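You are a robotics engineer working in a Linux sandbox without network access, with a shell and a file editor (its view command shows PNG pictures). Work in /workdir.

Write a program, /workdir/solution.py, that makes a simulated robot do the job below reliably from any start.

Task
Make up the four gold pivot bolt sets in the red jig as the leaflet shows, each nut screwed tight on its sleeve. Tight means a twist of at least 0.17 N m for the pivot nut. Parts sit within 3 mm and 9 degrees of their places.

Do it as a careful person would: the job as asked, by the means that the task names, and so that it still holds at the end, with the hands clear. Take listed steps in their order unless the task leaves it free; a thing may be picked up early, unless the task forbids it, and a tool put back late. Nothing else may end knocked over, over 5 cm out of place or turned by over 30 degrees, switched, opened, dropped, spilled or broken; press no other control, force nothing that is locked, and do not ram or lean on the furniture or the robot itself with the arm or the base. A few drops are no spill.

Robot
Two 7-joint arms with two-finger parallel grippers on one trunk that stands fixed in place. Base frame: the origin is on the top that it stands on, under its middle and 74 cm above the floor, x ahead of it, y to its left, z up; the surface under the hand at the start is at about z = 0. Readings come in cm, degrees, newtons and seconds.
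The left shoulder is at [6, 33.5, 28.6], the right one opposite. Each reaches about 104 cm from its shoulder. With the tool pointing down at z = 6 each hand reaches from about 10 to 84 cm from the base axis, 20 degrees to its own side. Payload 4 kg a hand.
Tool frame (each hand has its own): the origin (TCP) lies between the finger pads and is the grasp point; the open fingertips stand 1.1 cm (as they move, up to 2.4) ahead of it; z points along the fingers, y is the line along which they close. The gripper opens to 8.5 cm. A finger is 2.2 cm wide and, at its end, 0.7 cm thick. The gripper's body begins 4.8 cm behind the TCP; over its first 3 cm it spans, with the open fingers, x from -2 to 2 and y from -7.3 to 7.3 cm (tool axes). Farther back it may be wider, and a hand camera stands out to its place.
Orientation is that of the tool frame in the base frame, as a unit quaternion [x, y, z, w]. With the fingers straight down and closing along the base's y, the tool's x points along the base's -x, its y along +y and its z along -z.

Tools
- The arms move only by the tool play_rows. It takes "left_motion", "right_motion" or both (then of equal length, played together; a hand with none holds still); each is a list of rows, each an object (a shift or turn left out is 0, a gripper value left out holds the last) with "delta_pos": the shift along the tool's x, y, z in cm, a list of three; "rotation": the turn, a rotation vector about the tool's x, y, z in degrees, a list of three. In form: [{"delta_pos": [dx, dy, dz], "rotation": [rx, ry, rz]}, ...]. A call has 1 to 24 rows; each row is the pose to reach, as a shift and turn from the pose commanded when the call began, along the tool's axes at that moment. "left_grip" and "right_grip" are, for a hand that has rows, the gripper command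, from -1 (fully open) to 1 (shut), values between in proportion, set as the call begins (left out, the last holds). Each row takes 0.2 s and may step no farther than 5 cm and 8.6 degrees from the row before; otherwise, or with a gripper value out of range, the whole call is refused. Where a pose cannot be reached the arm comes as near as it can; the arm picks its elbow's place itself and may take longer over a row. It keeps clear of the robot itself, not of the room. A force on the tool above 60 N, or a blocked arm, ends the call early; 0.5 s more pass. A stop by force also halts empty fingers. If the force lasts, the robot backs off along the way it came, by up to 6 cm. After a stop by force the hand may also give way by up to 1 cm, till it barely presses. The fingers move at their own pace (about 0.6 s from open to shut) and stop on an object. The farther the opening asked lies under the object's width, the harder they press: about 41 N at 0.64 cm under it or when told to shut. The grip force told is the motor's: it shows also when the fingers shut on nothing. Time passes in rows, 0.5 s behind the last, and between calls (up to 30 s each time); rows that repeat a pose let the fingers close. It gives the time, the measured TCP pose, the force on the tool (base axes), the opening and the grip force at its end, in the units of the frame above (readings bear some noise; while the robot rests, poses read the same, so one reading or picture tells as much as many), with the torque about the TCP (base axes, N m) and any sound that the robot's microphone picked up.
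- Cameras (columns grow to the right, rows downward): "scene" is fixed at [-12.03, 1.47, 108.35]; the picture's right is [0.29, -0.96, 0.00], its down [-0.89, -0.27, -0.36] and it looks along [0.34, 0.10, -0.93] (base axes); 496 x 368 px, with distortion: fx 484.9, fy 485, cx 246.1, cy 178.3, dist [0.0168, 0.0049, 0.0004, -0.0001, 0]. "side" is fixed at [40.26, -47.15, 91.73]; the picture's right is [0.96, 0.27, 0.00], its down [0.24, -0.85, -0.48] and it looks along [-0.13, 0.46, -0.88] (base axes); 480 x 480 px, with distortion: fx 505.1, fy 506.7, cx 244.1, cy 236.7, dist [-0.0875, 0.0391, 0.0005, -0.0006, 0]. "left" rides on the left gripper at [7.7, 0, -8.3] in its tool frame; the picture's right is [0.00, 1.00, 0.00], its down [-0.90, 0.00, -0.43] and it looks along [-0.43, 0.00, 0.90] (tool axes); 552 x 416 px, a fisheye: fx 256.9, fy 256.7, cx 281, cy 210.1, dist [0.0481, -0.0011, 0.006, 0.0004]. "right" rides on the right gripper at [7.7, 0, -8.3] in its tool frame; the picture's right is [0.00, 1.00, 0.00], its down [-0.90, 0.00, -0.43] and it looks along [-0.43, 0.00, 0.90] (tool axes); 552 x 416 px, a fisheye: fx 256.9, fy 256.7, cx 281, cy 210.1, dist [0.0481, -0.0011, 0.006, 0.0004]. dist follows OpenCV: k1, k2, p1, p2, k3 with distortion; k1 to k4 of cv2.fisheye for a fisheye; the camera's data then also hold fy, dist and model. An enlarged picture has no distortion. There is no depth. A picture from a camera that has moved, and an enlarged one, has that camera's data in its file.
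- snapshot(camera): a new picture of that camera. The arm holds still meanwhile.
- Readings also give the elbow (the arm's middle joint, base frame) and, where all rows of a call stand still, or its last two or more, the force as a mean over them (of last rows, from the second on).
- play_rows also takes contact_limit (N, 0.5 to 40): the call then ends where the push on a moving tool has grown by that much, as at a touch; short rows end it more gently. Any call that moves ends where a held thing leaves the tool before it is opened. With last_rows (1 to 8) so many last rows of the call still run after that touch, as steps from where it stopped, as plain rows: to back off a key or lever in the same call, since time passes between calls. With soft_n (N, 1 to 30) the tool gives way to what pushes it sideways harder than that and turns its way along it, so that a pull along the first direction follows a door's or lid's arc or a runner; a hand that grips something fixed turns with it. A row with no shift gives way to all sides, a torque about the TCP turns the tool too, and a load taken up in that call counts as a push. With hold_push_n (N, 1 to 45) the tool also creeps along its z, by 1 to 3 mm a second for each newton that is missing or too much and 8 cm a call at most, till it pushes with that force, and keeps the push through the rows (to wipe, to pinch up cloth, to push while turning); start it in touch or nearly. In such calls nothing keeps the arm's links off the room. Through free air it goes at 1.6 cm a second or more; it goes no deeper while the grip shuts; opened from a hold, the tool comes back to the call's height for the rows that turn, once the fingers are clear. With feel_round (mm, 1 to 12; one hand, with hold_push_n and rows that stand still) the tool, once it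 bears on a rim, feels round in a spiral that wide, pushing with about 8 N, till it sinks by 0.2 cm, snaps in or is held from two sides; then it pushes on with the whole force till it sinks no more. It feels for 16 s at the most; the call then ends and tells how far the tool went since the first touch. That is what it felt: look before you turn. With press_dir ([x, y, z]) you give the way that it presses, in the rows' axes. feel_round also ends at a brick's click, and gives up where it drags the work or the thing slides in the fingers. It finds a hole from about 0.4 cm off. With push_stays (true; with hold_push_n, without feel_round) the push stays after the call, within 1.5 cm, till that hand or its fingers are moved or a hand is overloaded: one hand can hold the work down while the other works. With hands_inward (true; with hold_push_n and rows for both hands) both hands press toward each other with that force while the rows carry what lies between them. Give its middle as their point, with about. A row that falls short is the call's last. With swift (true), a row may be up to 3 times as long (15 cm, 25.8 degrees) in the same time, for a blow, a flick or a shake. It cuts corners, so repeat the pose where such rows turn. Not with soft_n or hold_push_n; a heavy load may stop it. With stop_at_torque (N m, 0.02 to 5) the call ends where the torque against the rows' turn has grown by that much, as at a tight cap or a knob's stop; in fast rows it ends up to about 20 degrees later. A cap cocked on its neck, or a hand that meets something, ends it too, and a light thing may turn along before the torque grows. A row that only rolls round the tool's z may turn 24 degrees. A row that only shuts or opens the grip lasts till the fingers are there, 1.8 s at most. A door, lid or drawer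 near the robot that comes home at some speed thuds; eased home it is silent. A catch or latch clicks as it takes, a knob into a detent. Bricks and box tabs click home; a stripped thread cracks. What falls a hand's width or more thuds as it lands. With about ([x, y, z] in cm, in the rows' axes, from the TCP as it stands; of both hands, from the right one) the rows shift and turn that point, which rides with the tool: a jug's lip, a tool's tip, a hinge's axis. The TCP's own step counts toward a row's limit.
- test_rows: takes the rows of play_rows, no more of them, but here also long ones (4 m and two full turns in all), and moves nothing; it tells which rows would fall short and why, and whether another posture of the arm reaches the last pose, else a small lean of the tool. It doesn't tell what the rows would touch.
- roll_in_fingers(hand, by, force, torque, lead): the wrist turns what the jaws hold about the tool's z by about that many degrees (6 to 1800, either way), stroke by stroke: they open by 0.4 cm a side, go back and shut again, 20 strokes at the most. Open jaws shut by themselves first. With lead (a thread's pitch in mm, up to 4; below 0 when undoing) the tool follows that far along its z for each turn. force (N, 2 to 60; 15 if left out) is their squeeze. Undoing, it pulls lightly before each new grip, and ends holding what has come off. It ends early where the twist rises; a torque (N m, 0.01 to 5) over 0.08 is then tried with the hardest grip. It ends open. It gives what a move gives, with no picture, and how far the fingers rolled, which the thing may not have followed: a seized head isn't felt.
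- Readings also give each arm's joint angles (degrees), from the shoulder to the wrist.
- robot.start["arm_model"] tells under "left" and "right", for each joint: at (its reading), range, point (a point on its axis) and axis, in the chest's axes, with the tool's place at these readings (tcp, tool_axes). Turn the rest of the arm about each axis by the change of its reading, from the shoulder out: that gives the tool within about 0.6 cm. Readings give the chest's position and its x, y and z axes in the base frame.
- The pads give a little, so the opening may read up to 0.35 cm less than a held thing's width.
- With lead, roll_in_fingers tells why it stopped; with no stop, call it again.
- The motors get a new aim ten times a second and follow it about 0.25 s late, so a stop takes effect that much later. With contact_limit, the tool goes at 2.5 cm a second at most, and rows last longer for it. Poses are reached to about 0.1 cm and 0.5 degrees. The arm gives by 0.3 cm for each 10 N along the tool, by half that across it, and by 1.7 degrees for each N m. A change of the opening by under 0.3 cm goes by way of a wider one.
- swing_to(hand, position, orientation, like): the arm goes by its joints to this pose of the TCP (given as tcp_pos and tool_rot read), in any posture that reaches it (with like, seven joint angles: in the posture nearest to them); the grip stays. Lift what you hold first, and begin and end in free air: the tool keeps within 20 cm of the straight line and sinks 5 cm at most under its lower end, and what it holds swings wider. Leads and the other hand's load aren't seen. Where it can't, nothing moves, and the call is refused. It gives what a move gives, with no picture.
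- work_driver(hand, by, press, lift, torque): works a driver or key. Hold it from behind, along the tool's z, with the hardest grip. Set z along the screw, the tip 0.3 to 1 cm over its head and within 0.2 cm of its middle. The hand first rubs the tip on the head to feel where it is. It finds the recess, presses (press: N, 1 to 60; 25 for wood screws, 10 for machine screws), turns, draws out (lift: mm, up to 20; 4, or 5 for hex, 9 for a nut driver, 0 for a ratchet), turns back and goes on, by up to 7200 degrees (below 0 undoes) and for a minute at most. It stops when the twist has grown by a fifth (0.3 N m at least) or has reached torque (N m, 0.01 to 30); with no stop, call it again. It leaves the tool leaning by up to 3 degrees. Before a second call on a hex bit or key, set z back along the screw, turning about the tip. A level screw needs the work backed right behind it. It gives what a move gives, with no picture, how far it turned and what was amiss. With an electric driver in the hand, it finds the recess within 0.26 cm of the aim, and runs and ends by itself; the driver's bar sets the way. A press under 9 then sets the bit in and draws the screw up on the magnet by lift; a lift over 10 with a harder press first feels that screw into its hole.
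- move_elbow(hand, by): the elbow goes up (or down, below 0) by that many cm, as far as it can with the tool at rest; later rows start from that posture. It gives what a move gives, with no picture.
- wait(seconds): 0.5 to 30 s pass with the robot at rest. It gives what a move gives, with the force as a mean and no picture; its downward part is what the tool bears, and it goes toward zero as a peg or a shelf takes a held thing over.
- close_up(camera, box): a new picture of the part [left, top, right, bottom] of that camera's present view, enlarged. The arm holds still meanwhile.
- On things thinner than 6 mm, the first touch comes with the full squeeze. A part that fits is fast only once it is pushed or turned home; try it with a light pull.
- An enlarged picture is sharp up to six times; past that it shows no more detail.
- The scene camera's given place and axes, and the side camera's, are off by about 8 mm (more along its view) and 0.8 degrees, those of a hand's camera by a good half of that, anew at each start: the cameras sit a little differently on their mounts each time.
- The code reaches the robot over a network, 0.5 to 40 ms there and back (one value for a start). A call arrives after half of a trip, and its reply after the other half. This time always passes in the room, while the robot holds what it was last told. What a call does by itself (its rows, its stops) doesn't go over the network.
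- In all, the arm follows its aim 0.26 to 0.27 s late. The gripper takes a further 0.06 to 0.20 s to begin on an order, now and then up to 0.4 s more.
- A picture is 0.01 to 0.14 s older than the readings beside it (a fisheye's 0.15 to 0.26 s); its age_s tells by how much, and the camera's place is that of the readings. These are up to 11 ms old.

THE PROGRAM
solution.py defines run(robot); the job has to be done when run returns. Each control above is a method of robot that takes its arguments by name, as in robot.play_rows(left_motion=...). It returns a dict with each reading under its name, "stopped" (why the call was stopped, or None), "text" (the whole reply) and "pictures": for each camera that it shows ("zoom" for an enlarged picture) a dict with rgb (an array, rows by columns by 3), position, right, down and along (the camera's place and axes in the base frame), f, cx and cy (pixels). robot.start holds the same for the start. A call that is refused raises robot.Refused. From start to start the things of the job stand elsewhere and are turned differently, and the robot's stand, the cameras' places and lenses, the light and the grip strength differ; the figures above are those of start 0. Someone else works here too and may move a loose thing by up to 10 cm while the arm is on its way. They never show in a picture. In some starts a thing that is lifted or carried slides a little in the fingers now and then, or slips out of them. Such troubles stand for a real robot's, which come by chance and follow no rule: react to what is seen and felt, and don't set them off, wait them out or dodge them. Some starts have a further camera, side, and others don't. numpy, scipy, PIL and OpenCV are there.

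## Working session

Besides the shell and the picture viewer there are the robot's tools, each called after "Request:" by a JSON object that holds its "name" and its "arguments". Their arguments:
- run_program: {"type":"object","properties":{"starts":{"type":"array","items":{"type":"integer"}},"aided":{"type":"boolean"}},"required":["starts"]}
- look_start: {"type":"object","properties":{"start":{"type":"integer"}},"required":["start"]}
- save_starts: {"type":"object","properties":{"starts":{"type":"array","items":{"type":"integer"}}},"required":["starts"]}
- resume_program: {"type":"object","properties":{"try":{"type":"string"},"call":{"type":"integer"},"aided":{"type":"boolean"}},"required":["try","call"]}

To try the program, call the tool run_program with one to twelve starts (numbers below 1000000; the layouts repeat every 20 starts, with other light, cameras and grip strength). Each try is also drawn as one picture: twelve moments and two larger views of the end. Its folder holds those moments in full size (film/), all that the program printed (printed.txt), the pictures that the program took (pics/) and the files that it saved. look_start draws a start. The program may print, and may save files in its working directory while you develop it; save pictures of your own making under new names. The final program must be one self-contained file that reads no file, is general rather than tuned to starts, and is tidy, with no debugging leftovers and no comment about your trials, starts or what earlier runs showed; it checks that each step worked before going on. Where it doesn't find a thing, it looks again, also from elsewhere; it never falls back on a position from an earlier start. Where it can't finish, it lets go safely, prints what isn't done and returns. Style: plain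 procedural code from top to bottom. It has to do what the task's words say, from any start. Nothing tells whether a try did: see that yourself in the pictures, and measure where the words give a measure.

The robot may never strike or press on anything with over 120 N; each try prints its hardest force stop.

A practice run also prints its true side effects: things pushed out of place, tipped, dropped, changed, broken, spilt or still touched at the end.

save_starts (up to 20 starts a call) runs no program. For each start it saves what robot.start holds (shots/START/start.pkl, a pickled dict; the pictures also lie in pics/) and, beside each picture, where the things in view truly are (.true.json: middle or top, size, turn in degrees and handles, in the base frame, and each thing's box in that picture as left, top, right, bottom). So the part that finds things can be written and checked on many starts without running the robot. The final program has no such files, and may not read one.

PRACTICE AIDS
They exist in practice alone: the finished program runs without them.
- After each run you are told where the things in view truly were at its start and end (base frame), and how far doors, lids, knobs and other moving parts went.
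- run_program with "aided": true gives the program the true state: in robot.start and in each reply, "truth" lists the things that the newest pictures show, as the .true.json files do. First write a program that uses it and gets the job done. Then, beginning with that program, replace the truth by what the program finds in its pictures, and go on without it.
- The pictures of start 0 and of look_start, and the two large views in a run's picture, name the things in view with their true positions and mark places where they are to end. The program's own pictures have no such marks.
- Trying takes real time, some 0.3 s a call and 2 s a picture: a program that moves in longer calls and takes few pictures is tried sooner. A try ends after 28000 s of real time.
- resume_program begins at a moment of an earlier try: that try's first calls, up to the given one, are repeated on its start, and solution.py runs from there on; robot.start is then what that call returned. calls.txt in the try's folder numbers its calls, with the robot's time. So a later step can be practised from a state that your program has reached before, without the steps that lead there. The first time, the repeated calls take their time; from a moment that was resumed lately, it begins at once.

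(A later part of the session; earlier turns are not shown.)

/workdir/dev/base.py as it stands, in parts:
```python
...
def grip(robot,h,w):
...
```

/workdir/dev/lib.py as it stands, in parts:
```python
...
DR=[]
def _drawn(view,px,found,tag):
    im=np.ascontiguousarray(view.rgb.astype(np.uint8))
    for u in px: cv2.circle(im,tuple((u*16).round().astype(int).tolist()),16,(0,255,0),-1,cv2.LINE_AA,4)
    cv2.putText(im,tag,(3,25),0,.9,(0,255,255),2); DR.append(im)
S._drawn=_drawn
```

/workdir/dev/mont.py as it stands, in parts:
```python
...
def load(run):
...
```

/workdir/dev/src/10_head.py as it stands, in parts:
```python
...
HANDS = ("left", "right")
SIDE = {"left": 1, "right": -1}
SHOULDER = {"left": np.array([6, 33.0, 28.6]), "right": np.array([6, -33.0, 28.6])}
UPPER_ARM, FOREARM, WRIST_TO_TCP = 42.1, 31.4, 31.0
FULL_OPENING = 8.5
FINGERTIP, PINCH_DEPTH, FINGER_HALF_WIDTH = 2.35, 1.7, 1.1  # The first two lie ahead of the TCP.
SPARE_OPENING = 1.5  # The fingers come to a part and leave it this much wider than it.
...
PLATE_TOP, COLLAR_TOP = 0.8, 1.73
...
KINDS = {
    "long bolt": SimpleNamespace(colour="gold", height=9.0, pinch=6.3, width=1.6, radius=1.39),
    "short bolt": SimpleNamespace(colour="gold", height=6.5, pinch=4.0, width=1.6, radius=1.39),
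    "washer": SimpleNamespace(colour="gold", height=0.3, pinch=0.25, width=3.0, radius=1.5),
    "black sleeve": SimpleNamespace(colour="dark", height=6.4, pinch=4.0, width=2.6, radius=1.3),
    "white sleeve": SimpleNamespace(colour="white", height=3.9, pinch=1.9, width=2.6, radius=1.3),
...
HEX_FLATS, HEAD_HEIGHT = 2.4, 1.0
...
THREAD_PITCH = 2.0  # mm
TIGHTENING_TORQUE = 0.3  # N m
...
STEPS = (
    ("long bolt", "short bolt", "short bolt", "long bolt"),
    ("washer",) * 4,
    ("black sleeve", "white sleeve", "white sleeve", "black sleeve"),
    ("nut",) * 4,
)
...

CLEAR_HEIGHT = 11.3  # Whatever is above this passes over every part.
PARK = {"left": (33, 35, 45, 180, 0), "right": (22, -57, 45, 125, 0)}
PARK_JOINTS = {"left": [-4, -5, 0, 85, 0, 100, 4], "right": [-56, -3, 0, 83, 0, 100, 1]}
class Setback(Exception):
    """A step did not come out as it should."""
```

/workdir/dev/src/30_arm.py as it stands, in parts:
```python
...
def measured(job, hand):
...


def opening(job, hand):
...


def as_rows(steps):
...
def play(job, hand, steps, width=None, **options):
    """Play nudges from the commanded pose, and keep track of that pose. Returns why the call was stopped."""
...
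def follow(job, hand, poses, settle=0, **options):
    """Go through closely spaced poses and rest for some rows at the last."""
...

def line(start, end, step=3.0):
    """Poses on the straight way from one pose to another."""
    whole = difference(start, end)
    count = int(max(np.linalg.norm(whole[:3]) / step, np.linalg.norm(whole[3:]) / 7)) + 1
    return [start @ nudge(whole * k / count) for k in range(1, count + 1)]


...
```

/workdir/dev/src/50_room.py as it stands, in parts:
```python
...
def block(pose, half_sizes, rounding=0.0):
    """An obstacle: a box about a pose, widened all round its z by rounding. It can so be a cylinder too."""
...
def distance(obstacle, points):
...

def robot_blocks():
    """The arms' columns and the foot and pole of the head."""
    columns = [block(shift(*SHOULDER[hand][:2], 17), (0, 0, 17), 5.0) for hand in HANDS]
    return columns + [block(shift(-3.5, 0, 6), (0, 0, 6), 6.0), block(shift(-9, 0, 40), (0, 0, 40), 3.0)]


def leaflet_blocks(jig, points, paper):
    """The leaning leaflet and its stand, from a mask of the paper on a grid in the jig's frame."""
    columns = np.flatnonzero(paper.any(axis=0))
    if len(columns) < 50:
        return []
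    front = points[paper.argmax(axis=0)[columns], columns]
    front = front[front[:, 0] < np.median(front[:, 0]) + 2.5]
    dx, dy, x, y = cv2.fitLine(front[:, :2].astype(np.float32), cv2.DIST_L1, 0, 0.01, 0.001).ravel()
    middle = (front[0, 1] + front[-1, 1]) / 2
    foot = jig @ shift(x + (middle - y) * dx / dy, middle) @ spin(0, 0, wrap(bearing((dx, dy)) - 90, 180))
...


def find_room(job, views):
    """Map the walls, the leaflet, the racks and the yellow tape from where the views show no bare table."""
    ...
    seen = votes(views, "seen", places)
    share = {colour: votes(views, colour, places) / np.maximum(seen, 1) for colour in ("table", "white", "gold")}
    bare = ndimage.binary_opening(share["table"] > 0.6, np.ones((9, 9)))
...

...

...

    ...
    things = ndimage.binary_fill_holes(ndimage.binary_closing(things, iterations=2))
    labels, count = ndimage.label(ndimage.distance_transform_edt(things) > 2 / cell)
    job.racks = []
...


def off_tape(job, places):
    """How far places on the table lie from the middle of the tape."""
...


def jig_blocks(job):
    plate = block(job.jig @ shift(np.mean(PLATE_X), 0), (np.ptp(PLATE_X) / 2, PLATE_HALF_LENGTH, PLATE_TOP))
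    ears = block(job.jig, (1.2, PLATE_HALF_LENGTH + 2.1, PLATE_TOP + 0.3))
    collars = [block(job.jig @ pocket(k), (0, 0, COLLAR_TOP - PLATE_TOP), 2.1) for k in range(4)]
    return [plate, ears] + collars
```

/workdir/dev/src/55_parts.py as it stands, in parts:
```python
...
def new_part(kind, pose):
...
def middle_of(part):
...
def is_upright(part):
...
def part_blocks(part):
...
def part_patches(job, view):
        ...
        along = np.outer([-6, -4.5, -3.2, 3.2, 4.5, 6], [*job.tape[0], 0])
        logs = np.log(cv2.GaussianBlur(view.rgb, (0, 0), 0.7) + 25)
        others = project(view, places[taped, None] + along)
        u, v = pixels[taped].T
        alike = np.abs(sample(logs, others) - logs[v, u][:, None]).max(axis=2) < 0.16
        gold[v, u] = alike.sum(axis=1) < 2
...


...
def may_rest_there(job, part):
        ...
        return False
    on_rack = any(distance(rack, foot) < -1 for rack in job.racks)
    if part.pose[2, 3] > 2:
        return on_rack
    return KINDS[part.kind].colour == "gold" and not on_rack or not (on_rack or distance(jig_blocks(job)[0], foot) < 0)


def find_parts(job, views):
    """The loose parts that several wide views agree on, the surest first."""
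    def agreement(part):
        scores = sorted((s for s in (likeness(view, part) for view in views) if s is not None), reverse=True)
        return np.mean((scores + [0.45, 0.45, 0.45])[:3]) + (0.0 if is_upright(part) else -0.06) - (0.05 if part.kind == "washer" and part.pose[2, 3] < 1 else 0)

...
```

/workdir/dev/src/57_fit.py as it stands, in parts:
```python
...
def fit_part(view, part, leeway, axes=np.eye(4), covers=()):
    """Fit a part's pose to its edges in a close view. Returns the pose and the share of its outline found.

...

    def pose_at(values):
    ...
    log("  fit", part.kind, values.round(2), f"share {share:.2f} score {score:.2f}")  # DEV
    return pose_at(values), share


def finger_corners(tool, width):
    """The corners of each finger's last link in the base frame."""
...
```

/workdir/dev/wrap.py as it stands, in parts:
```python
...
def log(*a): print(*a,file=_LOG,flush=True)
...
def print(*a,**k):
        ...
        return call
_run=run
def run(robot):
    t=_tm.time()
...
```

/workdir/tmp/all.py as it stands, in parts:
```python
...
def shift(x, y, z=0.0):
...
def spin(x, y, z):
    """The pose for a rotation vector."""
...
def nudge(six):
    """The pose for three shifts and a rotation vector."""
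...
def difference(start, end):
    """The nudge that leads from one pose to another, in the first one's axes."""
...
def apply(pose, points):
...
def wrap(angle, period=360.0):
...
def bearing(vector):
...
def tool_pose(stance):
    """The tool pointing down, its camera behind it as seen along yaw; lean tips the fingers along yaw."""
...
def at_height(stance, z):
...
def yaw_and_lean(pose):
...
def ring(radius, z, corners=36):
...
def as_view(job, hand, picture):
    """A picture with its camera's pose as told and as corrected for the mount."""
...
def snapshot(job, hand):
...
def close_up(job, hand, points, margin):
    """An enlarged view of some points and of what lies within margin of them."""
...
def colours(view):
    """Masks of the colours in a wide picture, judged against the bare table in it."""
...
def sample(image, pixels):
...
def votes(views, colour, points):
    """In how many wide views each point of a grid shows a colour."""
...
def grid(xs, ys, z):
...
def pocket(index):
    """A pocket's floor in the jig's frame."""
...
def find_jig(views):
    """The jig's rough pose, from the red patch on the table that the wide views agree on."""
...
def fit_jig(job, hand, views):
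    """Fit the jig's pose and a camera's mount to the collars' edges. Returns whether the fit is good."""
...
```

View /workdir/tmp/a.png

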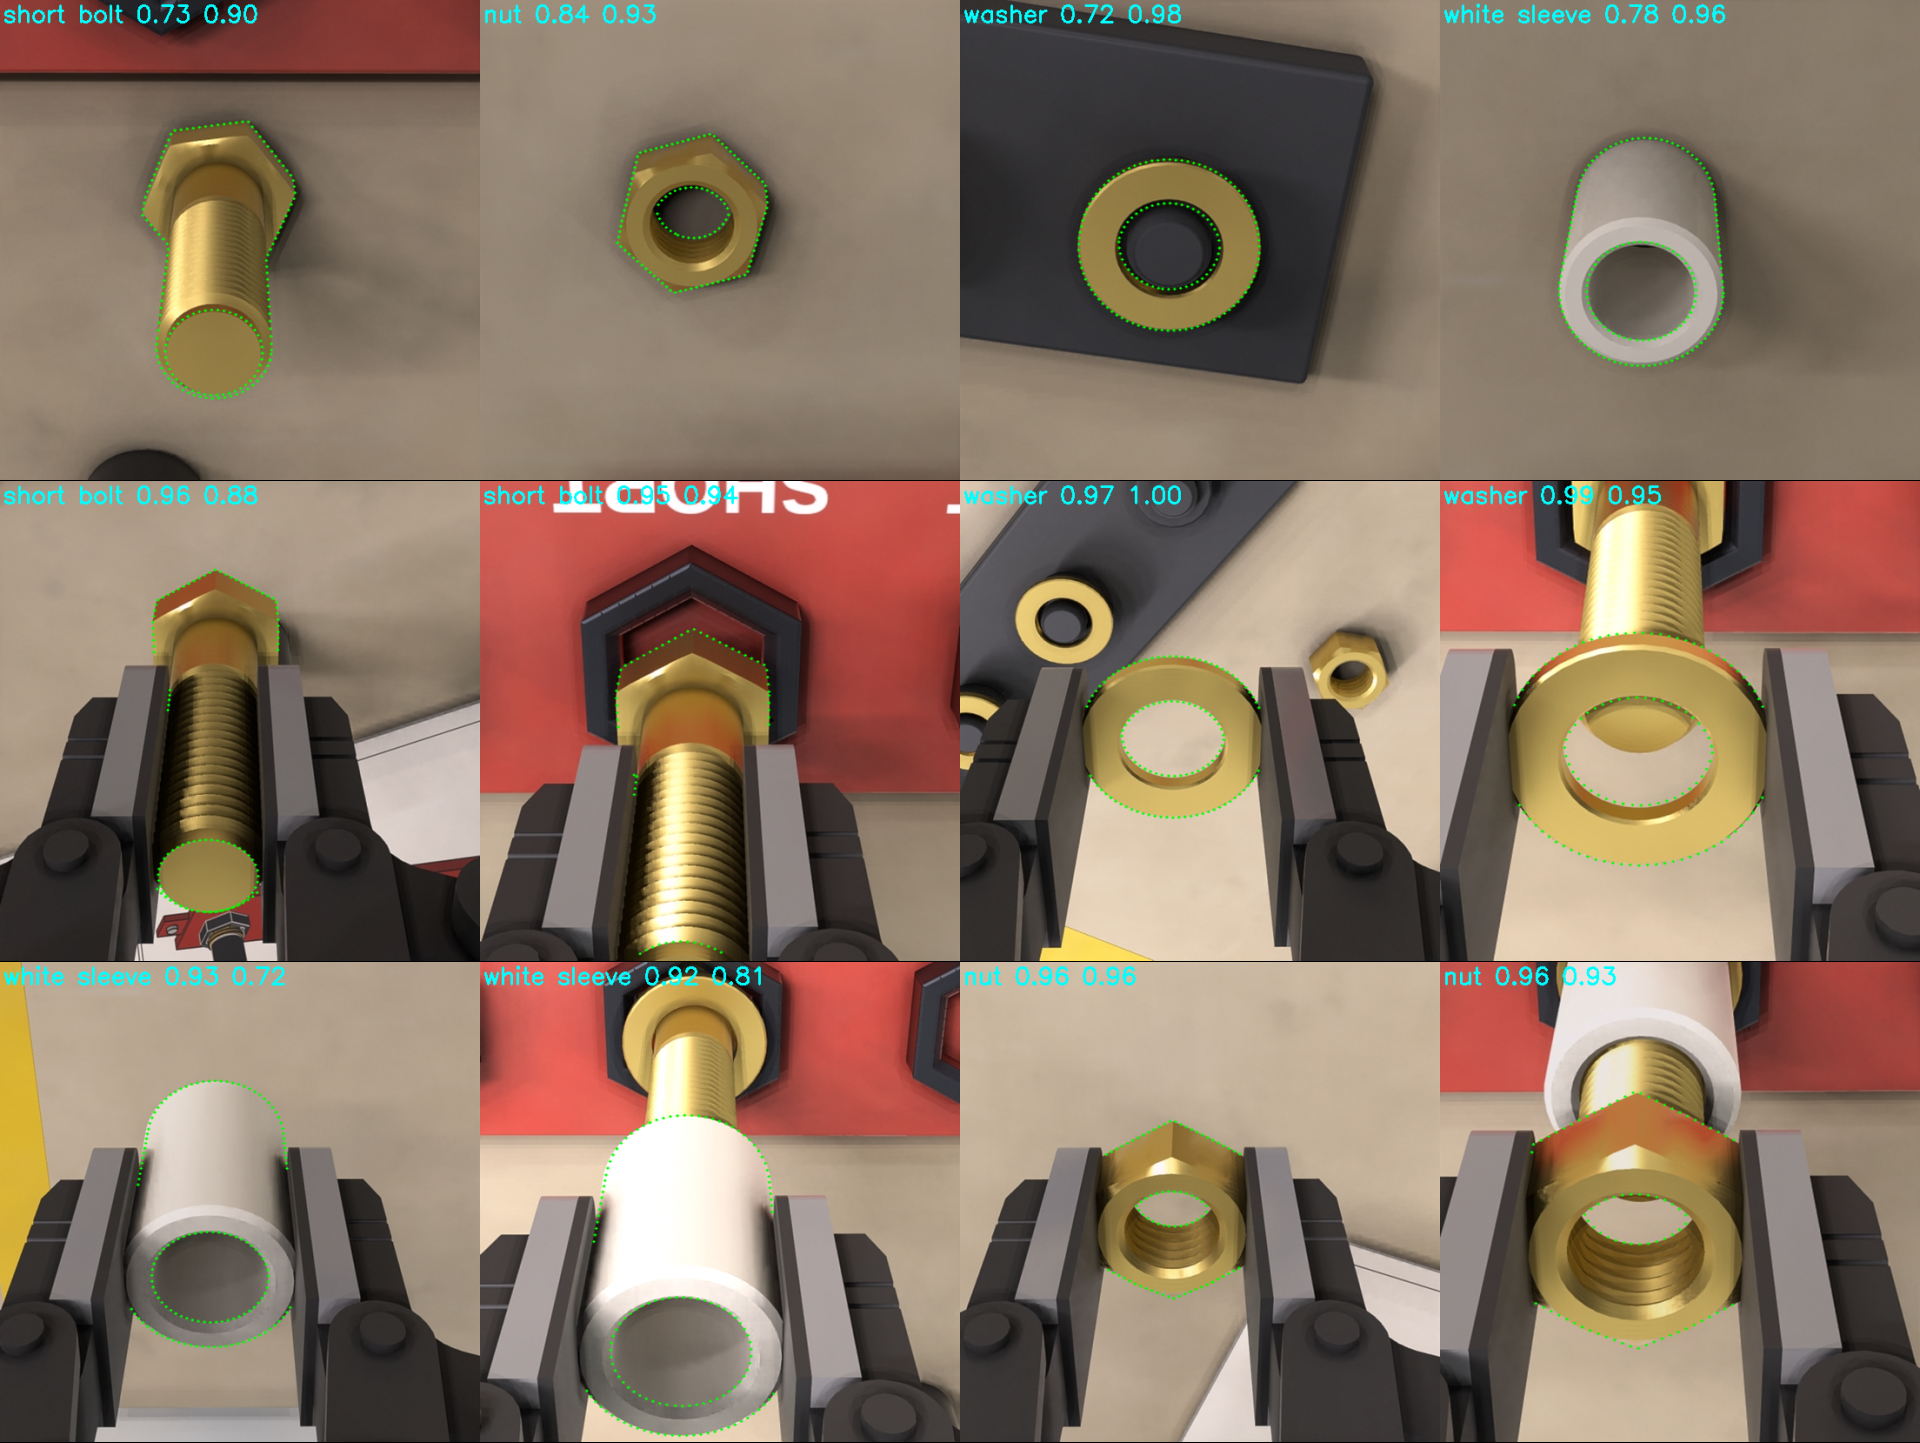

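```bash
cd /workdir && python3 - <<'EOF'
p='dev/src/57_fit.py'; s=open(p).read()
s=s.replace("Returns the pose and the share of its outline found.","Returns the pose and how well it fits, from 0 to 1.")
s=s.replace("return pose_at(values), share\n","return pose_at(values), (share + score) / 2\n")
open(p,'w').write(s)

p='dev/src/30_arm.py'; s=open(p).read()
s=s[:s.index('def line(')]+'''def between(corners, step=3.5):
    """Closely spaced stances along the straight ways between some."""
    stances = []
    for start, end in zip(corners, corners[1:]):
        way = np.subtract(end, start)
        count = int(max(np.linalg.norm(way[:3]) / step, np.linalg.norm(way[3:]) / 7.5)) + 1
        stances += [start + way * k / count for k in range(1, count + 1)]
    return np.array(stances)


def arm_angles(hand, stances):
    """The elbow's bend, the wrist's bend and the last joint's turn at some stances, with the elbow up."""
    def direction(azimuth, elevation):
        return np.stack([np.cos(azimuth) * np.cos(elevation), np.sin(azimuth) * np.cos(elevation),
                         np.sin(elevation)], axis=-1)

    pointing = direction(np.radians(stances[..., 3]), np.radians(stances[..., 4] - 90))
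    wrist = stances[..., :3] - WRIST_TO_TCP * pointing - SHOULDER[hand]
    span, azimuth = np.linalg.norm(wrist, axis=-1), np.arctan2(wrist[..., 1], wrist[..., 0])
    elbow = np.arccos(np.clip((span ** 2 - UPPER_ARM ** 2 - FOREARM ** 2) / (2 * UPPER_ARM * FOREARM), -1, 1))
    rise = np.arcsin(wrist[..., 2] / span) - np.arctan2(UPPER_ARM * np.sin(elbow), FOREARM + UPPER_ARM * np.cos(elbow))
    bend = np.arccos(np.clip((direction(azimuth, rise) * pointing).sum(axis=-1), -1, 1))
    return np.degrees(elbow), np.degrees(bend), stances[..., 3] - np.degrees(azimuth) - 180


def joint_margin(hand, stances):
    """By how much the joints stay within their ranges at all these stances."""
    elbow, bend, turn = arm_angles(hand, np.array(stances))
    return np.min([144 - elbow, elbow - 15, 116 - bend, 160 - np.abs(turn)])


def unwound(hand, stance, turn=0.0):
    """The same stance, with its yaw counted so that the last joint is nearest to a turn."""
    stance = np.array(stance, float)
    stance[3] -= 360 * np.round((arm_angles(hand, stance)[2] - turn) / 360)
    return stance


def present_stance(job, hand):
    joints = job.readings[hand + "_joint angles"]
    turn = -SIDE[hand] * (joints[6] + joints[4] * np.cos(np.radians(joints[5])))
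    return unwound(hand, [*job.aim[hand][:3, 3], *yaw_and_lean(job.aim[hand])], turn)


def move(job, hand, *corners, step=3.5, **options):
    """Go straight from stance to stance. Returns why the arm was stopped."""
    stances = between([present_stance(job, hand), *corners], step)
    return follow(job, hand, [tool_pose(stance) for stance in stances], **options)


def set_grip(job, hand, width):
    play(job, hand, [np.zeros(6)], width=width)


'''
open(p,'w').write(s)

p='dev/src/50_room.py'; s=open(p).read()
a=s.index('def robot_blocks'); b=s.index('def leaflet_blocks')
s=s[:a]+'''def robot_blocks():
    """The arms' columns and shoulders, and the foot, bracket and pole of the head."""
    columns = [block(shift(*SHOULDER[hand][:2], 12), (0, 0, 12), 5.0) for hand in HANDS]
    shoulders = [block(shift(*SHOULDER[hand]), (0, 0, 6), 6.3) for hand in HANDS]
    pole = block(shift(0, 0, 10) @ spin(0, -16, 0) @ shift(0, 0, 30), (0, 0, 30), 2.2)
    return columns + shoulders + [block(np.eye(4), (0, 0, 9), 5.2), block(shift(-2, 0, 10.3), (10.3, 3, 1.5)), pole]


'''+s[b:]
a=s.index('    labels, count = ndimage.label(ndimage.distance'); b=s.index('def off_tape')
s=s[:a]+'''    depth = ndimage.distance_transform_edt(things) * cell
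    for known in job.leaflet + jig_blocks(job):
        depth[distance(known, places) < 1] = 0
    labels, count = ndimage.label(depth > 2)
    depth[(labels == 0) | (np.bincount(labels.ravel())[labels] < 8 / cell ** 2)] = 0
    job.racks = []
    while depth.max() > 0:
        middle, radius = places.reshape(-1, 3)[depth.argmax()], depth.max()
        reach = np.linalg.norm(places - middle, axis=-1) / radius
        height = 1.4 if share["dark"][reach < 1].mean() > 0.6 and radius < 4 else 5.5
        height = 28 if share["white"][reach < 1].mean() > 0.6 and radius > 4 else height
        job.racks.append(block(shift(*middle), (0, 0, height), radius))
        depth[reach < 0.8] = 0
    log("room", back, left, [b.pose[:2, 3].round(1) for b in job.leaflet[1:2]], [(*b.pose[:2, 3].round().astype(int).tolist(), round(float(b.rounding)), float(b.half_sizes[2])) for b in job.racks])  # DEV


'''+s[b:]
s=s.replace('''    share = {colour: votes(views, colour, places) / np.maximum(seen, 1) for colour in ("table", "white", "gold")}''','''    share = {colour: votes(views, colour, places) / np.maximum(seen, 1) for colour in views[0].masks}''')
open(p,'w').write(s)

p='dev/src/55_parts.py'; s=open(p).read()
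s=s.replace('''        logs = np.log(cv2.GaussianBlur(view.rgb, (0, 0), 0.7) + 25)
''','''        hues = np.diff(np.log(cv2.GaussianBlur(view.rgb, (0, 0), 0.7) + 15), axis=2)
''').replace('''        alike = np.abs(sample(logs, others) - logs[v, u][:, None]).max(axis=2) < 0.16''','''        alike = np.abs(sample(hues, others) - hues[v, u][:, None]).max(axis=2) < 0.2''')
s=s.replace('''    on_rack = any(distance(rack, foot) < -1 for rack in job.racks)
    if part.pose[2, 3] > 2:
        return on_rack
    return KINDS[part.kind].colour == "gold" and not on_rack or not (on_rack or distance(jig_blocks(job)[0], foot) < 0)
''','''    if KINDS[part.kind].colour != "gold" and distance(jig_blocks(job)[0], foot) < 0:
        return False
    return any(distance(rack, foot) < -1 for rack in job.racks) == (part.pose[2, 3] > 2)
''')
s=s.replace('''        return np.mean((scores + [0.45, 0.45, 0.45])[:3]) + (0.0 if is_upright(part) else -0.06) - (0.05 if part.kind == "washer" and part.pose[2, 3] < 1 else 0)''','''        fallen = not is_upright(part) or (part.kind == "washer" and part.pose[2, 3] < 1)
        return np.mean((scores + [0.45, 0.45, 0.45])[:3]) - 0.06 * fallen''')
s=s.rstrip('\n')+'\n\n\n'
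open(p,'w').write(s)
EOF
cat > dev/src/60_plan.py <<'EOF'
# ---------------------------------------------------------------- planning

def hand_balls(width):
    """A hand at some opening, as balls (x, y, z, radius) in its tool frame."""
    half, tip = width / 2, np.interp(width, [3, 6, FULL_OPENING], [FINGERTIP, 1.95, 1.1])
    knuckle = np.interp(width, [0, FULL_OPENING], [2.2, 5.4])
    finger = np.array([(-0.55, half + 0.3, tip - 0.6, 0.6), (0.55, half + 0.3, tip - 0.6, 0.6),
                       (0, half + 0.5, tip - 1.8, 1.2), (0, half + 0.8, tip - 3.3, 1.4),
                       (0, half + 1.2, tip - 4.8, 1.8), (0, knuckle, tip - 6.5, 2.1),
                       (0, knuckle / 2 + 2.2, -7, 2.3), (0, 4.2, -9.3, 2.5)])
    camera = [(8.2, 0, -10, 2.5), (5.5, 0, -12, 1.8), (5, 2.5, -17, 2.6), (5, -2.5, -17, 2.6)]
    body = [(0, 0, -7.4, 2.6), (0, 0, -11.5, 4.2), (-4.6, 0, -11.2, 2.3), (0, 0, -WRIST_TO_TCP, 6)]
    return np.vstack([finger, finger * [1, -1, 1, 1], camera, body, [(0, 0, z, 4.9) for z in (-15, -19, -23, -27)]])


def part_balls(kind, held):
    """A held part as balls in the tool frame."""
    height, radius = KINDS[kind].height, KINDS[kind].radius
    small = min(height / 2, 0.65)
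    middles = np.vstack([ring(radius - small, z, 6) for z in np.linspace(small, height - small, int(height / 2) + 1)])
    return np.c_[apply(held, middles), np.full(len(middles), small)]


def obstacles(job, hand, but=()):
    """Everything that a hand has to keep off, but for some parts."""
    other = HANDS[hand == "left"]
    parked = [block(shift(*PARK[other][:3]) @ shift(0, 0, 20), (0, 0, 22), 9),
              block(shift(*SHOULDER[other][:2], 55), (0, 0, 22), 6)]
    parts = [part for part in job.loose + sum(job.stacks, []) if not any(part is left_out for left_out in but)]
    return (job.walls + job.leaflet + job.racks + robot_blocks() + parked + jig_blocks(job)
            + [piece for part in parts for piece in part_blocks(part)])


def clearances(stances, balls, blocks):
    """How far a set of balls stays from each block, at each stance."""
    middles = np.array([apply(tool_pose(stance), balls[:, :3]) for stance in stances])
    table = (middles[..., 2] - balls[:, 3])[:, balls[:, 2] < -2].min(axis=1)
    return np.array([(distance(obstacle, middles) - balls[:, 3]).min(axis=1) for obstacle in blocks] + [table]).T


def travel_height(stance, balls):
    """The height at which a hand in this attitude passes over every part."""
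    return CLEAR_HEIGHT - (balls[:, :3] @ tool_pose(stance)[2, :3] - balls[:, 3]).min()


def ranked(job, hand, stances, balls, but):
    """Those stances that a hand can come straight down to, each with a cost, the cheapest first."""
    columns = []
    for stance in stances:
        stance = unwound(hand, stance)
        column = np.linspace(stance, at_height(stance, stance[2] + CLEAR_HEIGHT), 5)
        if joint_margin(hand, column) > 0:
            columns.append(column)
    if not columns:
        return []
    gaps = clearances(np.vstack(columns), balls, obstacles(job, hand, but)).reshape(len(columns), 5, -1).min(axis=1)
    options = [(8 * np.exp(-gap / 0.8).sum() + 2 * np.exp(-joint_margin(hand, column) / 15) + abs(column[0, 4]) / 12,
                column[0]) for column, gap in zip(columns, gaps) if gap.min() > 0.1]
    return sorted(options, key=lambda option: option[0])


def turning_step(kind):
    """A bolt fits its pocket, and a nut the fingers, only at every sixth of a turn."""
    return 60 if "bolt" in kind or kind == "nut" else 15


def grasps(part):
    """The stances in which the fingers could take a part."""
    pinch = apply(part.pose, [0, 0, KINDS[part.kind].pinch])
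    yaws = bearing(part.pose[:, 0]) + np.arange(0, 360, 60 if part.kind == "nut" else 15)
    stances = []
    for lean in (0, 12, -12, 24, -24, 36, -36):
        lowest = FINGERTIP * np.cos(np.radians(lean)) + FINGER_HALF_WIDTH * np.sin(np.radians(abs(lean))) + 0.2
        for yaw in yaws:
            x, y, z = apply(tool_pose([*pinch, yaw, lean]), [0, 0, -PINCH_DEPTH])
            stances.append(np.array([x, y, max(z, lowest), yaw, lean]))
    return stances


def standing_lean(held):
    """The tool's lean at which a held part is upright."""
    return np.degrees(np.arctan2(-held[0, 2], -held[2, 2]))


def standing(kind, held, place, yaw):
    """The stance near a yaw that stands a held part on a place; a bolt's corners go along that place's x."""
    lean = standing_lean(held)
    if "bolt" in kind:
        yaw -= wrap(bearing((tool_pose([0, 0, 0, yaw, lean]) @ held)[:, 0]) - bearing(place[:, 0]), 60)
    return np.r_[place[:3, 3] - (tool_pose([0, 0, 0, yaw, lean]) @ held)[:3, 3], yaw, lean]


def placings(job, hand, part, held, place, but=()):
    """The ways to stand a held part on a place, the best first."""
    yaws = np.arange(0, 360, 60 if "bolt" in part.kind else 15)
    stances = [standing(part.kind, held, place, yaw) for yaw in yaws]
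    return ranked(job, hand, stances, hand_balls(KINDS[part.kind].width + SPARE_OPENING), [part, *but])


def seat(job, hand, index):
    """Where the next part of a set belongs, as this hand reckons it."""
    below = sum(HEAD_HEIGHT if "bolt" in part.kind else KINDS[part.kind].height for part in job.stacks[index])
    return job.jig_for[hand] @ pocket(index) @ shift(0, 0, below)


def tip_height(index):
    return PLATE_TOP + KINDS[STEPS[0][index]].height


def release_place(job, hand, kind, index):
    """How far down the fingers bring a part: a nut to the bolt's tip, a washer as far as the hand can go."""
    place = seat(job, hand, index)
    if kind == "nut":
        place[2, 3] = tip_height(index)
    if kind == "washer":
        place[2, 3] = max(COLLAR_TOP + 0.9, tip_height(index) - 6)
    return place


def fittings(job, hand, part, held, index):
    """The ways to put a held part into its set, the best first."""
    if part.kind == "nut" and (abs(standing_lean(held)) > 5 or abs(held[0, 3]) > 0.3):
        return []
    return placings(job, hand, part, held, release_place(job, hand, part.kind, index), job.stacks[index])


def pick_options(job, parts, index, hands=HANDS):
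    """The ways to take one of these parts for a set, the best first; best are those that need no second grip."""
    options = []
    for hand in hands:
        for part in parts:
            balls = hand_balls(KINDS[part.kind].width + SPARE_OPENING)
            leans = []
            for cost, stance in ranked(job, hand, grasps(part), balls, [part]):
                leans.append(stance[4])
                if leans.count(stance[4]) <= 3:
                    onward = fittings(job, hand, part, np.linalg.inv(tool_pose(stance)) @ part.pose, index)
                    cost += (onward[0][0] if onward else 20) + 0.3 * (hand != job.working)
                    options.append(SimpleNamespace(cost=cost, hand=hand, part=part, stance=stance))
    return sorted(options, key=lambda option: option.cost)


def free_spots(job, hand, part):
    """Places on the bare table that both hands reach, the roomiest first."""
    spots = grid(np.arange(16, 45, 2.0), np.arange(-20, 21, 2.0), 0).reshape(-1, 3)
    room = np.min([distance(obstacle, spots) for obstacle in obstacles(job, hand, [part])], axis=0)
    spans = np.array([np.linalg.norm(spots[:, :2] - SHOULDER[side][:2], axis=1) for side in HANDS])
    merit = np.minimum(room, 7) - 0.1 * np.abs(spans - 45).max(axis=0)
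    return [shift(*spots[k]) for k in np.argsort(-merit)[:30] if room[k] > 3]


def route(job, hand, end, balls):
    """The corners of a clear way from where a hand is to a stance, first straight up; None if there is none."""
    start = present_stance(job, hand)
    start[2] = max(start[2], travel_height(start, balls))
    blocks = obstacles(job, hand)
    needed = np.minimum(clearances([start, end], balls, blocks).min(axis=0) - 0.3,
                        [1.0 if obstacle.half_sizes.max() < 6 else 3.0 for obstacle in blocks] + [3.0])
    ways = [[start, end]]
    for rise in (0, 8, 20):
        for spot in grid(np.arange(20, 57, 9), np.arange(-54, 55, 9), max(start[2], end[2]) + rise).reshape(-1, 3):
            before, after = np.r_[spot, start[3:]], np.r_[spot, end[3:]]
            ways += [[start, before, end], [start, after, end], [start, before, after, end]]
    ways.sort(key=lambda way: np.linalg.norm(np.diff(way, axis=0) * [1, 1, 1, 0.4, 0.4], axis=1).sum())
    for way in ways:
        stances = between(way)
        if joint_margin(hand, stances) > min(joint_margin(hand, [start, end]), 0) - 1:
            if np.all(clearances(stances, balls, blocks) > needed):
                return way
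    return None


EOF
cat > dev/src/65_travel.py <<'EOF'
# ---------------------------------------------------------------- getting about

def carried_balls(job, hand):
    """A hand with what it holds; an empty hand travels fully open."""
    if job.held is None:
        return hand_balls(FULL_OPENING)
    return np.vstack([hand_balls(opening(job, hand)), part_balls(job.held.kind, job.held.pose)])


def can_reach(job, hand, corners):
    """Ask the robot whether its arm can go through these stances."""
    stances = between([present_stance(job, hand), *corners])
    picks = np.unique(np.linspace(len(stances) - 1, 0, 20).round().astype(int))
    rows = as_rows([difference(job.aim[hand], tool_pose(stance)) for stance in stances[picks]])
    return f"{hand} hand would fall short" not in job.robot.test_rows(**{hand + "_motion": rows})


def travel(job, hand, end, onward=()):
    """Bring a hand to a stance by a clear way, if it can also go onward from there. Returns whether it went."""
    if job.working not in (None, hand):
        park(job, job.working)
    end = unwound(hand, end)
    way = route(job, hand, end, carried_balls(job, hand))
    if way is None or not can_reach(job, hand, way + list(onward)):
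        log("  no way", hand, end.round(1), way is not None)  # DEV
        return False
    job.working = hand
    stopped = move(job, hand, *way, settle=2, width=FULL_OPENING if job.held is None else None)
    if stopped or np.linalg.norm(measured(job, hand)[:3, 3] - end[:3]) > 1:
        raise Setback(f"the {hand} hand did not get to where it was going: {stopped}")
    if abs(job.readings[hand + "_joint angles"][2]) > 40:
        job.readings.update(job.robot.move_elbow(hand=hand, by=20))
    return True


def swing_to_park(job, hand):
    pose = tool_pose(PARK[hand])
    job.readings.update(job.robot.swing_to(hand=hand, position=pose[:3, 3].tolist(), like=PARK_JOINTS[hand],
                                           orientation=Rotation.from_matrix(pose[:3, :3]).as_quat().tolist()))
    job.aim[hand] = measured(job, hand)
    if np.linalg.norm(job.aim[hand][:3, 3] - pose[:3, 3]) > 2:
        raise Setback(f"the {hand} arm did not get out of the way")


def park(job, hand):
    """Take a hand up and out of the other one's way, with its elbow up."""
    if not travel(job, hand, PARK[hand]):
        move(job, hand, at_height(present_stance(job, hand), PARK[hand][2] - 10))
    swing_to_park(job, hand)
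    job.working = None


def look_from(job, lookouts, height):
    """Wide views from some lookouts, each given as x, y and yaw and taken by the hand on that side."""
    views = []
    for hand in sorted(HANDS, key=lambda hand: hand != job.working):
        for x, y, yaw in lookouts:
            if (y > 0) == (hand == "left") and travel(job, hand, (x, y, height, yaw, 0)):
                views.append(snapshot(job, hand))
                views[-1].masks = colours(views[-1])
    return views


def calibrate(job, hand, views):
    """Look at the jig from several sides, to learn where it is for this hand and how the camera sits."""
    azimuth = bearing(job.jig[:3, 3] - SHOULDER[hand])
    views = [view for view in views if view.hand == hand]
    for lift in (0, 3):
        for x, y, z, turn in ((-2, 0, 24, -60), (0, 6, 14, -125), (0, -6, 14, -40), (0, 6, 14, 40),
                              (0, -6, 14, 125), (-2, 0, 24, 60)):
            if travel(job, hand, [*apply(job.jig, [x, y, z + lift]), azimuth + turn + 180, 0]):
                views.append(close_up(job, hand, [apply(job.jig, [0, y / 2, PLATE_TOP])], 11))
        if fit_jig(job, hand, views):
            job.jig_for[hand] = job.jig
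            return
    raise Setback(f"the {hand} camera does not show the jig's pockets clearly")


def get_bearings(job):
    """Find the jig, calibrate both cameras on it and map what stands round it."""
    for hand in HANDS:
        stance = present_stance(job, hand)
        move(job, hand, at_height(stance, max(stance[2], 36)), width=FULL_OPENING)
        swing_to_park(job, hand)
    lookouts = [(30, -55, 180), (42, -30, 180), (22, -6, 180), (30, -12, -90), (36, -35, -90),
                (36, 35, 90), (42, 30, 180), (22, 6, 180), (30, 12, 90)]
    views = []
    for height in (34, 42):
        views += look_from(job, lookouts, height)
        job.jig = find_jig(views)
        if job.jig is not None:
            break
    else:
        raise Setback("the red jig is not to be seen")
    for hand in sorted(HANDS, key=lambda hand: hand != job.working):
        calibrate(job, hand, views)
    for view in views:
        view.pose = view.told @ nudge(job.mount[view.hand])
    find_room(job, views)


def survey(job):
    """Look over the whole table for loose parts, each time from somewhat different lookouts."""
    x, y = ((31, 0), (37, -7), (26, 4))[job.surveys % 3]
    job.surveys += 1
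    along = sorted(job.jig[1, 3] + y + np.arange(-45, 46, 15), key=abs)
    lookouts = [(x - 9, side * 8, 180) for side in (1, -1)] + [(x, place, 90 * np.sign(place)) for place in along]
    job.loose = []
    parts = find_parts(job, look_from(job, lookouts + [(x + 11, side * 30, 180) for side in (1, -1)], 27))
    wanted = [step[index] for index, stack in enumerate(job.stacks) for step in STEPS[len(stack):]]
    for part in parts:
        disproved = sum(kind == part.kind and np.linalg.norm(middle_of(part) - place) < 1 for kind, place in job.misses)
        if part.kind in wanted and disproved < 2:
            wanted.remove(part.kind)
            job.loose.append(part)
    _surveyed(job, parts, wanted)  # DEV


EOF
cat > dev/src/70_steps.py <<'EOF'
# ---------------------------------------------------------------- handling the parts

def corners_of(part):
    return apply(part.pose, [[0, 0, 0], [0, 0, KINDS[part.kind].height]])


def locate(job, hand, part):
    """Look closely at a loose part below the hand and correct its pose."""
    view = close_up(job, hand, corners_of(part), 4)
    pose, fit = fit_part(view, part, (1.2, 1.2, 0, 0, 0, 0, 30 * (turning_step(part.kind) == 60)))
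    _versus_truth(part.kind, pose)  # DEV
    if fit < GOOD_FIT:
        job.misses.append((part.kind, middle_of(part)))
        raise Setback(f"the {part.kind} is not where it was seen")
    part.pose = pose


def go_above(job, options):
    """Bring a hand over the first grasp that it can get to."""
    for option in options[:25]:
        above = at_height(option.stance, max(travel_height(option.stance, hand_balls(0)), option.stance[2] + 5))
        if travel(job, option.hand, above, [option.stance]):
            log("  option", option.hand, option.part.kind, option.stance.round(1), round(option.cost, 1))  # DEV
            return option
    raise Setback("no hand can get at the part")


def pick(job, kind, index):
    """Take a loose part of this kind. Returns the hand that holds it."""
    parts = [part for part in job.loose if part.kind == kind]
    if not parts:
        raise Setback(f"no loose {kind} is in sight")
    option = go_above(job, pick_options(job, parts, index))
    part, looked = option.part, None
    for _ in range(4):
        if option.hand == looked:
            break
        looked = option.hand
        locate(job, looked, part)
        option = go_above(job, pick_options(job, [part], index))
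    hand, stance, width = option.hand, option.stance, KINDS[kind].width

    near = max(stance[2] + 1, corners_of(part)[:, 2].max() + FINGERTIP + 1.5)
    set_grip(job, hand, width + SPARE_OPENING)
    if move(job, hand, at_height(stance, near), step=1.5) or move(job, hand, stance, step=0.5, settle=1, contact_limit=6):
        raise Setback(f"the fingers met something on their way down to the {kind}")
    held = np.linalg.inv(measured(job, hand)) @ part.pose
    set_grip(job, hand, 0)
    if abs(opening(job, hand) - width) > 0.3:
        raise Setback(f"the fingers did not close on the {kind}")
    held[1, 3] = 0
    job.loose = [other for other in job.loose if other is not part]
    job.held = new_part(kind, held)
    if move(job, hand, at_height(stance, stance[2] + 2), step=0.7):
        raise Setback(f"the {kind} did not come up")
    return hand


def held_part(job, hand):
    """The part in the fingers, in the base frame."""
    return new_part(job.held.kind, measured(job, hand) @ job.held.pose)


def check_hold(job, hand, view):
    """Correct the pose of the part in the fingers from a close view; it may have slid."""
    tool, part = measured(job, hand), held_part(job, hand)
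    if abs(opening(job, hand) - KINDS[part.kind].width) > 0.3:
        raise Setback(f"the {part.kind} has left the fingers")
    covers, twist = finger_corners(tool, opening(job, hand)), 12 * ("bolt" in part.kind)
    pose, fit = fit_part(view, part, (0.15, 0.05, 0.01, 0, 0.1, 0, twist), tool, covers)
    _versus_truth(part.kind, pose)  # DEV
    slid_pose, slid_fit = fit_part(view, part, (0.8, 0.05, 0.8, 0, 10, 0, twist), tool, covers)
    _versus_truth(part.kind, slid_pose)  # DEV
    if slid_fit > max(fit + 0.08, GOOD_FIT):
        pose, fit = slid_pose, slid_fit
    if fit > GOOD_FIT:
        job.held.pose = np.linalg.inv(tool) @ pose
    return fit > GOOD_FIT


def let_go(job, hand):
    """Open the fingers a little and rise straight up."""
    width = opening(job, hand) + SPARE_OPENING * (job.readings[hand + "_grip_force"] > 5)
    set_grip(job, hand, width)
    job.held = None
    stance = present_stance(job, hand)
    move(job, hand, at_height(stance, max(travel_height(stance, hand_balls(0)), stance[2])), step=2, settle=2)


def set_down(job, hand):
    """Stand the held part on a free spot, where it can be taken afresh."""
    part = job.held
    for place in free_spots(job, hand, part):
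        for cost, stance in placings(job, hand, part, part.pose, place)[:2]:
            if travel(job, hand, at_height(stance, travel_height(stance, carried_balls(job, hand))), [stance]):
                move(job, hand, at_height(stance, stance[2] + 2), step=1.5)
                move(job, hand, at_height(stance, stance[2] - 1), step=0.2, contact_limit=4)
                job.loose.append(new_part(part.kind, place))
                let_go(job, hand)
                return
    raise Setback(f"there is no free spot for the {part.kind}")


def foot_height(job, hand):
    return held_part(job, hand).pose[2, 3]


def press(job, hand, rows, **options):
    """Push the held part straight down for some rows."""
    down = (-job.aim[hand][2, :3]).tolist()
    return play(job, hand, [np.zeros(6)] * rows, press_dir=down, **options)


def bring_in(job, hand, index):
    """Lower the held part into its pocket or over its bolt. Returns False if it has to be gripped afresh."""
    part = job.held
    for cost, stance in fittings(job, hand, part, part.pose, index)[:6]:
        above = at_height(stance, travel_height(stance, carried_balls(job, hand)))
        above[:2] += 2.5 * spin(0, 0, stance[3])[:2, 0]
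        if travel(job, hand, above, [at_height(stance, above[2]), stance]):
            log("  fitting", stance.round(1), round(cost, 1))  # DEV
            break
    else:
        return False
    place = release_place(job, hand, part.kind, index)
    mouth = tip_height(index) if job.stacks[index] else COLLAR_TOP
    view = close_up(job, hand, [*corners_of(held_part(job, hand)), [*place[:2, 3], mouth]], 2.5)
    if not check_hold(job, hand, view) or not fittings(job, hand, part, part.pose, index):
        return False
    stance = standing(part.kind, part.pose, place, stance[3])
    hang = stance[2] - place[2, 3]
    if move(job, hand, at_height(stance, above[2]), at_height(stance, mouth + hang + 0.7), step=1.5, settle=1):
        raise Setback(f"the {part.kind} did not get to its set")
    beyond = {"washer": 0, "nut": 0.7}.get(part.kind, 0.2)
    stance[2] -= beyond
    move(job, hand, stance, step=0.15 if part.kind == "nut" else 0.3, contact_limit=4)
    log("  short by", round(foot_height(job, hand) - place[2, 3], 2))  # DEV
    if part.kind != "nut" and foot_height(job, hand) > place[2, 3] + 0.3:
        press(job, hand, 3, hold_push_n=8, feel_round=3)
        move(job, hand, at_height(present_stance(job, hand), stance[2]), step=0.3, contact_limit=4)
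        log("  now short by", round(foot_height(job, hand) - place[2, 3], 2))  # DEV
    if abs(foot_height(job, hand) - place[2, 3]) > 0.45:
        raise Setback(f"the {part.kind} does not go into place")
    return True


def screw_down(job, hand):
    """Run the held nut down its bolt until it takes the tightening torque."""
    for _ in range(5):
        reply = job.robot.roll_in_fingers(hand=hand, by=1800, lead=THREAD_PITCH, torque=TIGHTENING_TORQUE)
        job.readings.update(reply)
        job.aim[hand] = measured(job, hand)
        if "rose to the torque" in (reply["stopped"] or ""):
            return
    raise Setback("the nut does not get tight")


def is_seated(job, hand, kind, index):
    """Look whether a part sits in its place in a set, from above it."""
    part = new_part(kind, seat(job, hand, index))
    view = close_up(job, hand, corners_of(part), 3)
    covers = finger_corners(measured(job, hand), opening(job, hand))
    if job.stacks[index] and kind != "nut":
        top = part.pose[2, 3] + KINDS[kind].height
        covers.append(np.vstack([ring(0.85, top), ring(0.85, tip_height(index))]) + [*part.pose[:2, 3], 0])
    part.shape.bores = []
    pose, fit = fit_part(view, part, (0.1, 0.1, 0.5, 0, 0, 0, 30 * (kind == "nut") + 6 * ("bolt" in kind)), covers=covers)
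    _versus_truth(part.kind, pose)  # DEV
    return fit > GOOD_FIT and np.linalg.norm(pose[:3, 3] - part.pose[:3, 3]) < 0.3


def recover(job):
    """After a setback, put down what is still held, and look the table over again."""
    hand = job.working
    if job.held is not None and abs(opening(job, hand) - KINDS[job.held.kind].width) < 0.3:
        set_down(job, hand)
    elif hand is not None:
        let_go(job, hand)
    survey(job)


def add_part(job, kind, index):
    """Put the next part into a set, trying again after setbacks."""
    for _ in range(4):
        try:
            log("=====", kind, index)  # DEV
            hand = pick(job, kind, index)
            if not bring_in(job, hand, index):
                set_down(job, hand)
                continue
            if kind == "nut":
                screw_down(job, hand)
            let_go(job, hand)
            if not is_seated(job, hand, kind, index):
                print("NOT SEATED")
            job.stacks[index].append(new_part(kind, seat(job, hand, index)))
            return
        except Setback as setback:
            print(f"Set {index + 1}: {setback}.")
            recover(job)


def run(robot):
    job = SimpleNamespace(robot=robot, readings=dict(robot.start), mount={hand: np.zeros(6) for hand in HANDS},
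                          working=None, held=None, jig=None, jig_for={}, walls=[], leaflet=[], racks=[], tape=None,
                          loose=[], stacks=[[], [], [], []], misses=[], surveys=0)
    job.aim = {hand: measured(job, hand) for hand in HANDS}
    job.lens = {hand: as_view(job, hand, robot.start["pictures"][hand]) for hand in HANDS}
    get_bearings(job)
    survey(job)
    for done, step in enumerate(STEPS):
        for index, kind in enumerate(step):
            if len(job.stacks[index]) == done:
                add_part(job, kind, index)
    park(job, job.working)
    print("done", [len(stack) for stack in job.stacks])
EOF
python3 - <<'EOF'
p='/workdir/dev/src/10_head.py'; s=open(p).read()
s=s.replace("CLEAR_HEIGHT = 11.3","GOOD_FIT = 0.62  # A part counts as seen where its outline fits this well.\nCLEAR_HEIGHT = 11.3")
open(p,'w').write(s)
p='/workdir/dev/src/50_room.py'; s=open(p).read()
s=s.replace('''def jig_blocks(job):
''','''def jig_blocks(job):
    if job.jig is None:
        return []
''')
s=s.rstrip('\n')+'\n\n\n'
open(p,'w').write(s)
p='/workdir/dev/wrap.py'; s=open(p).read()
s=s.replace("_run=run\n",'''def _drawn(view,px,found,tag):
    im=np.ascontiguousarray(view.rgb.astype(np.uint8)[...,::-1])
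    for u in px: cv2.circle(im,tuple((u*16).round().astype(int).tolist()),16,(0,255,0),-1,cv2.LINE_AA,4)
    _TR['n']=_TR.get('n',0)+1
    cv2.putText(im,f"{_N[0]} {tag}",(3,25),0,.9,(255,255,0),2); cv2.imwrite(f"fit_{_N[0]:04d}_{_TR['n']:03d}.jpg",im,[1,80])
def _versus_truth(kind,pose):
    T=[t for t in _TR.get('truth') or [] if t['name'].replace('pivot ','')==kind]
    if not T: return
    m=apply(pose,[0,0,KINDS[kind].height/2]); t=min(T,key=lambda t:np.linalg.norm(m-t['centre']))
    log('    truth err',(m-t['centre']).round(2),'yaw',round(wrap(bearing(pose[:,0])-t.get('yaw',0)-30,60),1) if 'bolt' in kind or kind=='nut' else '', {a:b for a,b in t.items() if a in('size','tilt')})
def _surveyed(job,parts,wanted):
    log('SURVEY missing',wanted,[f"{p.kind} {middle_of(p).round(1)} {'' if is_upright(p) else 'LYING '}{p.score:.2f}{'' if any(p is q for q in job.loose) else ' UNUSED'}" for p in parts])
np.set_printoptions(suppress=True,linewidth=200)
_run=run
''')
open(p,'w').write(s)
EOF
cat > tmp/t7.py <<'EOF'
from t2 import *
def fk(m,q):
    T=np.eye(4)
    for a,p,ax,v in zip(m['at'],m['point'],m['axis'],q): T=T@shift(*p)@spin(*(np.array(ax)*(v-a)))@shift(*-np.array(p))
    tool=shift(*m['tcp']); tool[:3,:3]=np.array(m['tool_axes']).T
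    return shift(0,0,28.58)@T@tool
for s in range(20):
    st=pickle.load(open(f'/workdir/shots/{s}/start.pkl','rb')); out=[]
    for h in HANDS:
        m=st['arm_model'][h]
        if s==0:
            r=least_squares(lambda q:np.r_[difference(fk(m,q),tool_pose(PARK[h])),q[2]],PARK_JOINTS[h]); print(h,r.x.round()); PARK_JOINTS[h]=r.x
        P=np.array([fk(m,q)[:3,3] for q in np.linspace(m['at'],PARK_JOINTS[h],20)])
        out+=[P[0].round(),P.min(0).round(),P.max(0).round()]
    print(s,*out)
EOF
cd tmp && python3 t7.py
```

```text
left [ -5.  -5.  -0.  85.  -0. 100.   5.]
right [-57.  -3.   0.  83.   0. 100.   2.]
0 [44. 54. 34.] [33. 35. 34.] [44. 54. 45.] [38.  2. 32.] [ 22. -57.  32.] [46.  2. 45.]
1 [51. 37. 27.] [33. 35. 27.] [51. 37. 45.] [54. -9. 30.] [ 22. -57.  30.] [55. -9. 45.]
2 [41. 20. 33.] [33. 20. 33.] [41. 35. 45.] [ 44. -13.  25.] [ 22. -57.  25.] [ 47. -13.  45.]
3 [47. 35. 33.] [33. 35. 33.] [47. 35. 45.] [ 44. -14.  30.] [ 22. -57.  30.] [ 46. -14.  45.]
4 [41. 22. 33.] [33. 22. 33.] [41. 35. 45.] [ 44. -12.  30.] [ 22. -57.  30.] [ 46. -12.  45.]
5 [43. 16. 31.] [33. 16. 31.] [43. 35. 45.] [ 44. -14.  29.] [ 22. -57.  29.] [ 46. -14.  45.]
6 [49. 32. 24.] [33. 32. 24.] [49. 35. 45.] [ 44. -12.  33.] [ 22. -57.  33.] [ 46. -12.  45.]
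7 [42. 19. 27.] [33. 19. 27.] [42. 35. 45.] [ 43. -17.  27.] [ 22. -57.  27.] [ 44. -17.  45.]
8 [45. 39. 30.] [33. 35. 30.] [45. 39. 45.] [46. -6. 26.] [ 22. -57.  26.] [49. -6. 45.]
9 [43. 17. 31.] [33. 17. 31.] [43. 35. 45.] [ 50. -21.  28.] [ 22. -57.  28.] [ 50. -21.  45.]
10 [49. 23. 25.] [33. 23. 25.] [49. 35. 45.] [ 48. -26.  33.] [ 22. -57.  33.] [ 48. -26.  45.]
11 [48. 40. 35.] [33. 35. 35.] [48. 40. 45.] [45. -8. 32.] [ 22. -57.  32.] [48. -8. 45.]
12 [42. 45. 28.] [33. 35. 28.] [42. 45. 45.] [37.  6. 29.] [ 22. -57.  29.] [48.  6. 45.]
13 [40. 22. 28.] [33. 22. 28.] [40. 35. 45.] [ 44. -15.  27.] [ 22. -57.  27.] [ 45. -15.  45.]
14 [45. 31. 33.] [33. 31. 32.] [45. 35. 45.] [37. -5. 32.] [ 22. -57.  32.] [44. -5. 45.]
15 [52. 43. 25.] [33. 35. 25.] [52. 43. 45.] [38. -1. 32.] [ 22. -57.  32.] [45. -1. 45.]
16 [40. 42. 32.] [33. 35. 32.] [40. 42. 45.] [38.  0. 25.] [ 22. -57.  25.] [47.  0. 45.]
17 [37.  8. 33.] [33.  8. 33.] [39. 35. 45.] [ 48. -26.  27.] [ 22. -57.  27.] [ 48. -26.  45.]
18 [51. 18. 24.] [33. 18. 24.] [51. 35. 45.] [ 47. -27.  33.] [ 22. -57.  33.] [ 47. -27.  45.]
19 [48. 40. 25.] [33. 35. 25.] [48. 40. 45.] [38. -1. 27.] [ 22. -57.  27.] [46. -1. 45.]
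```

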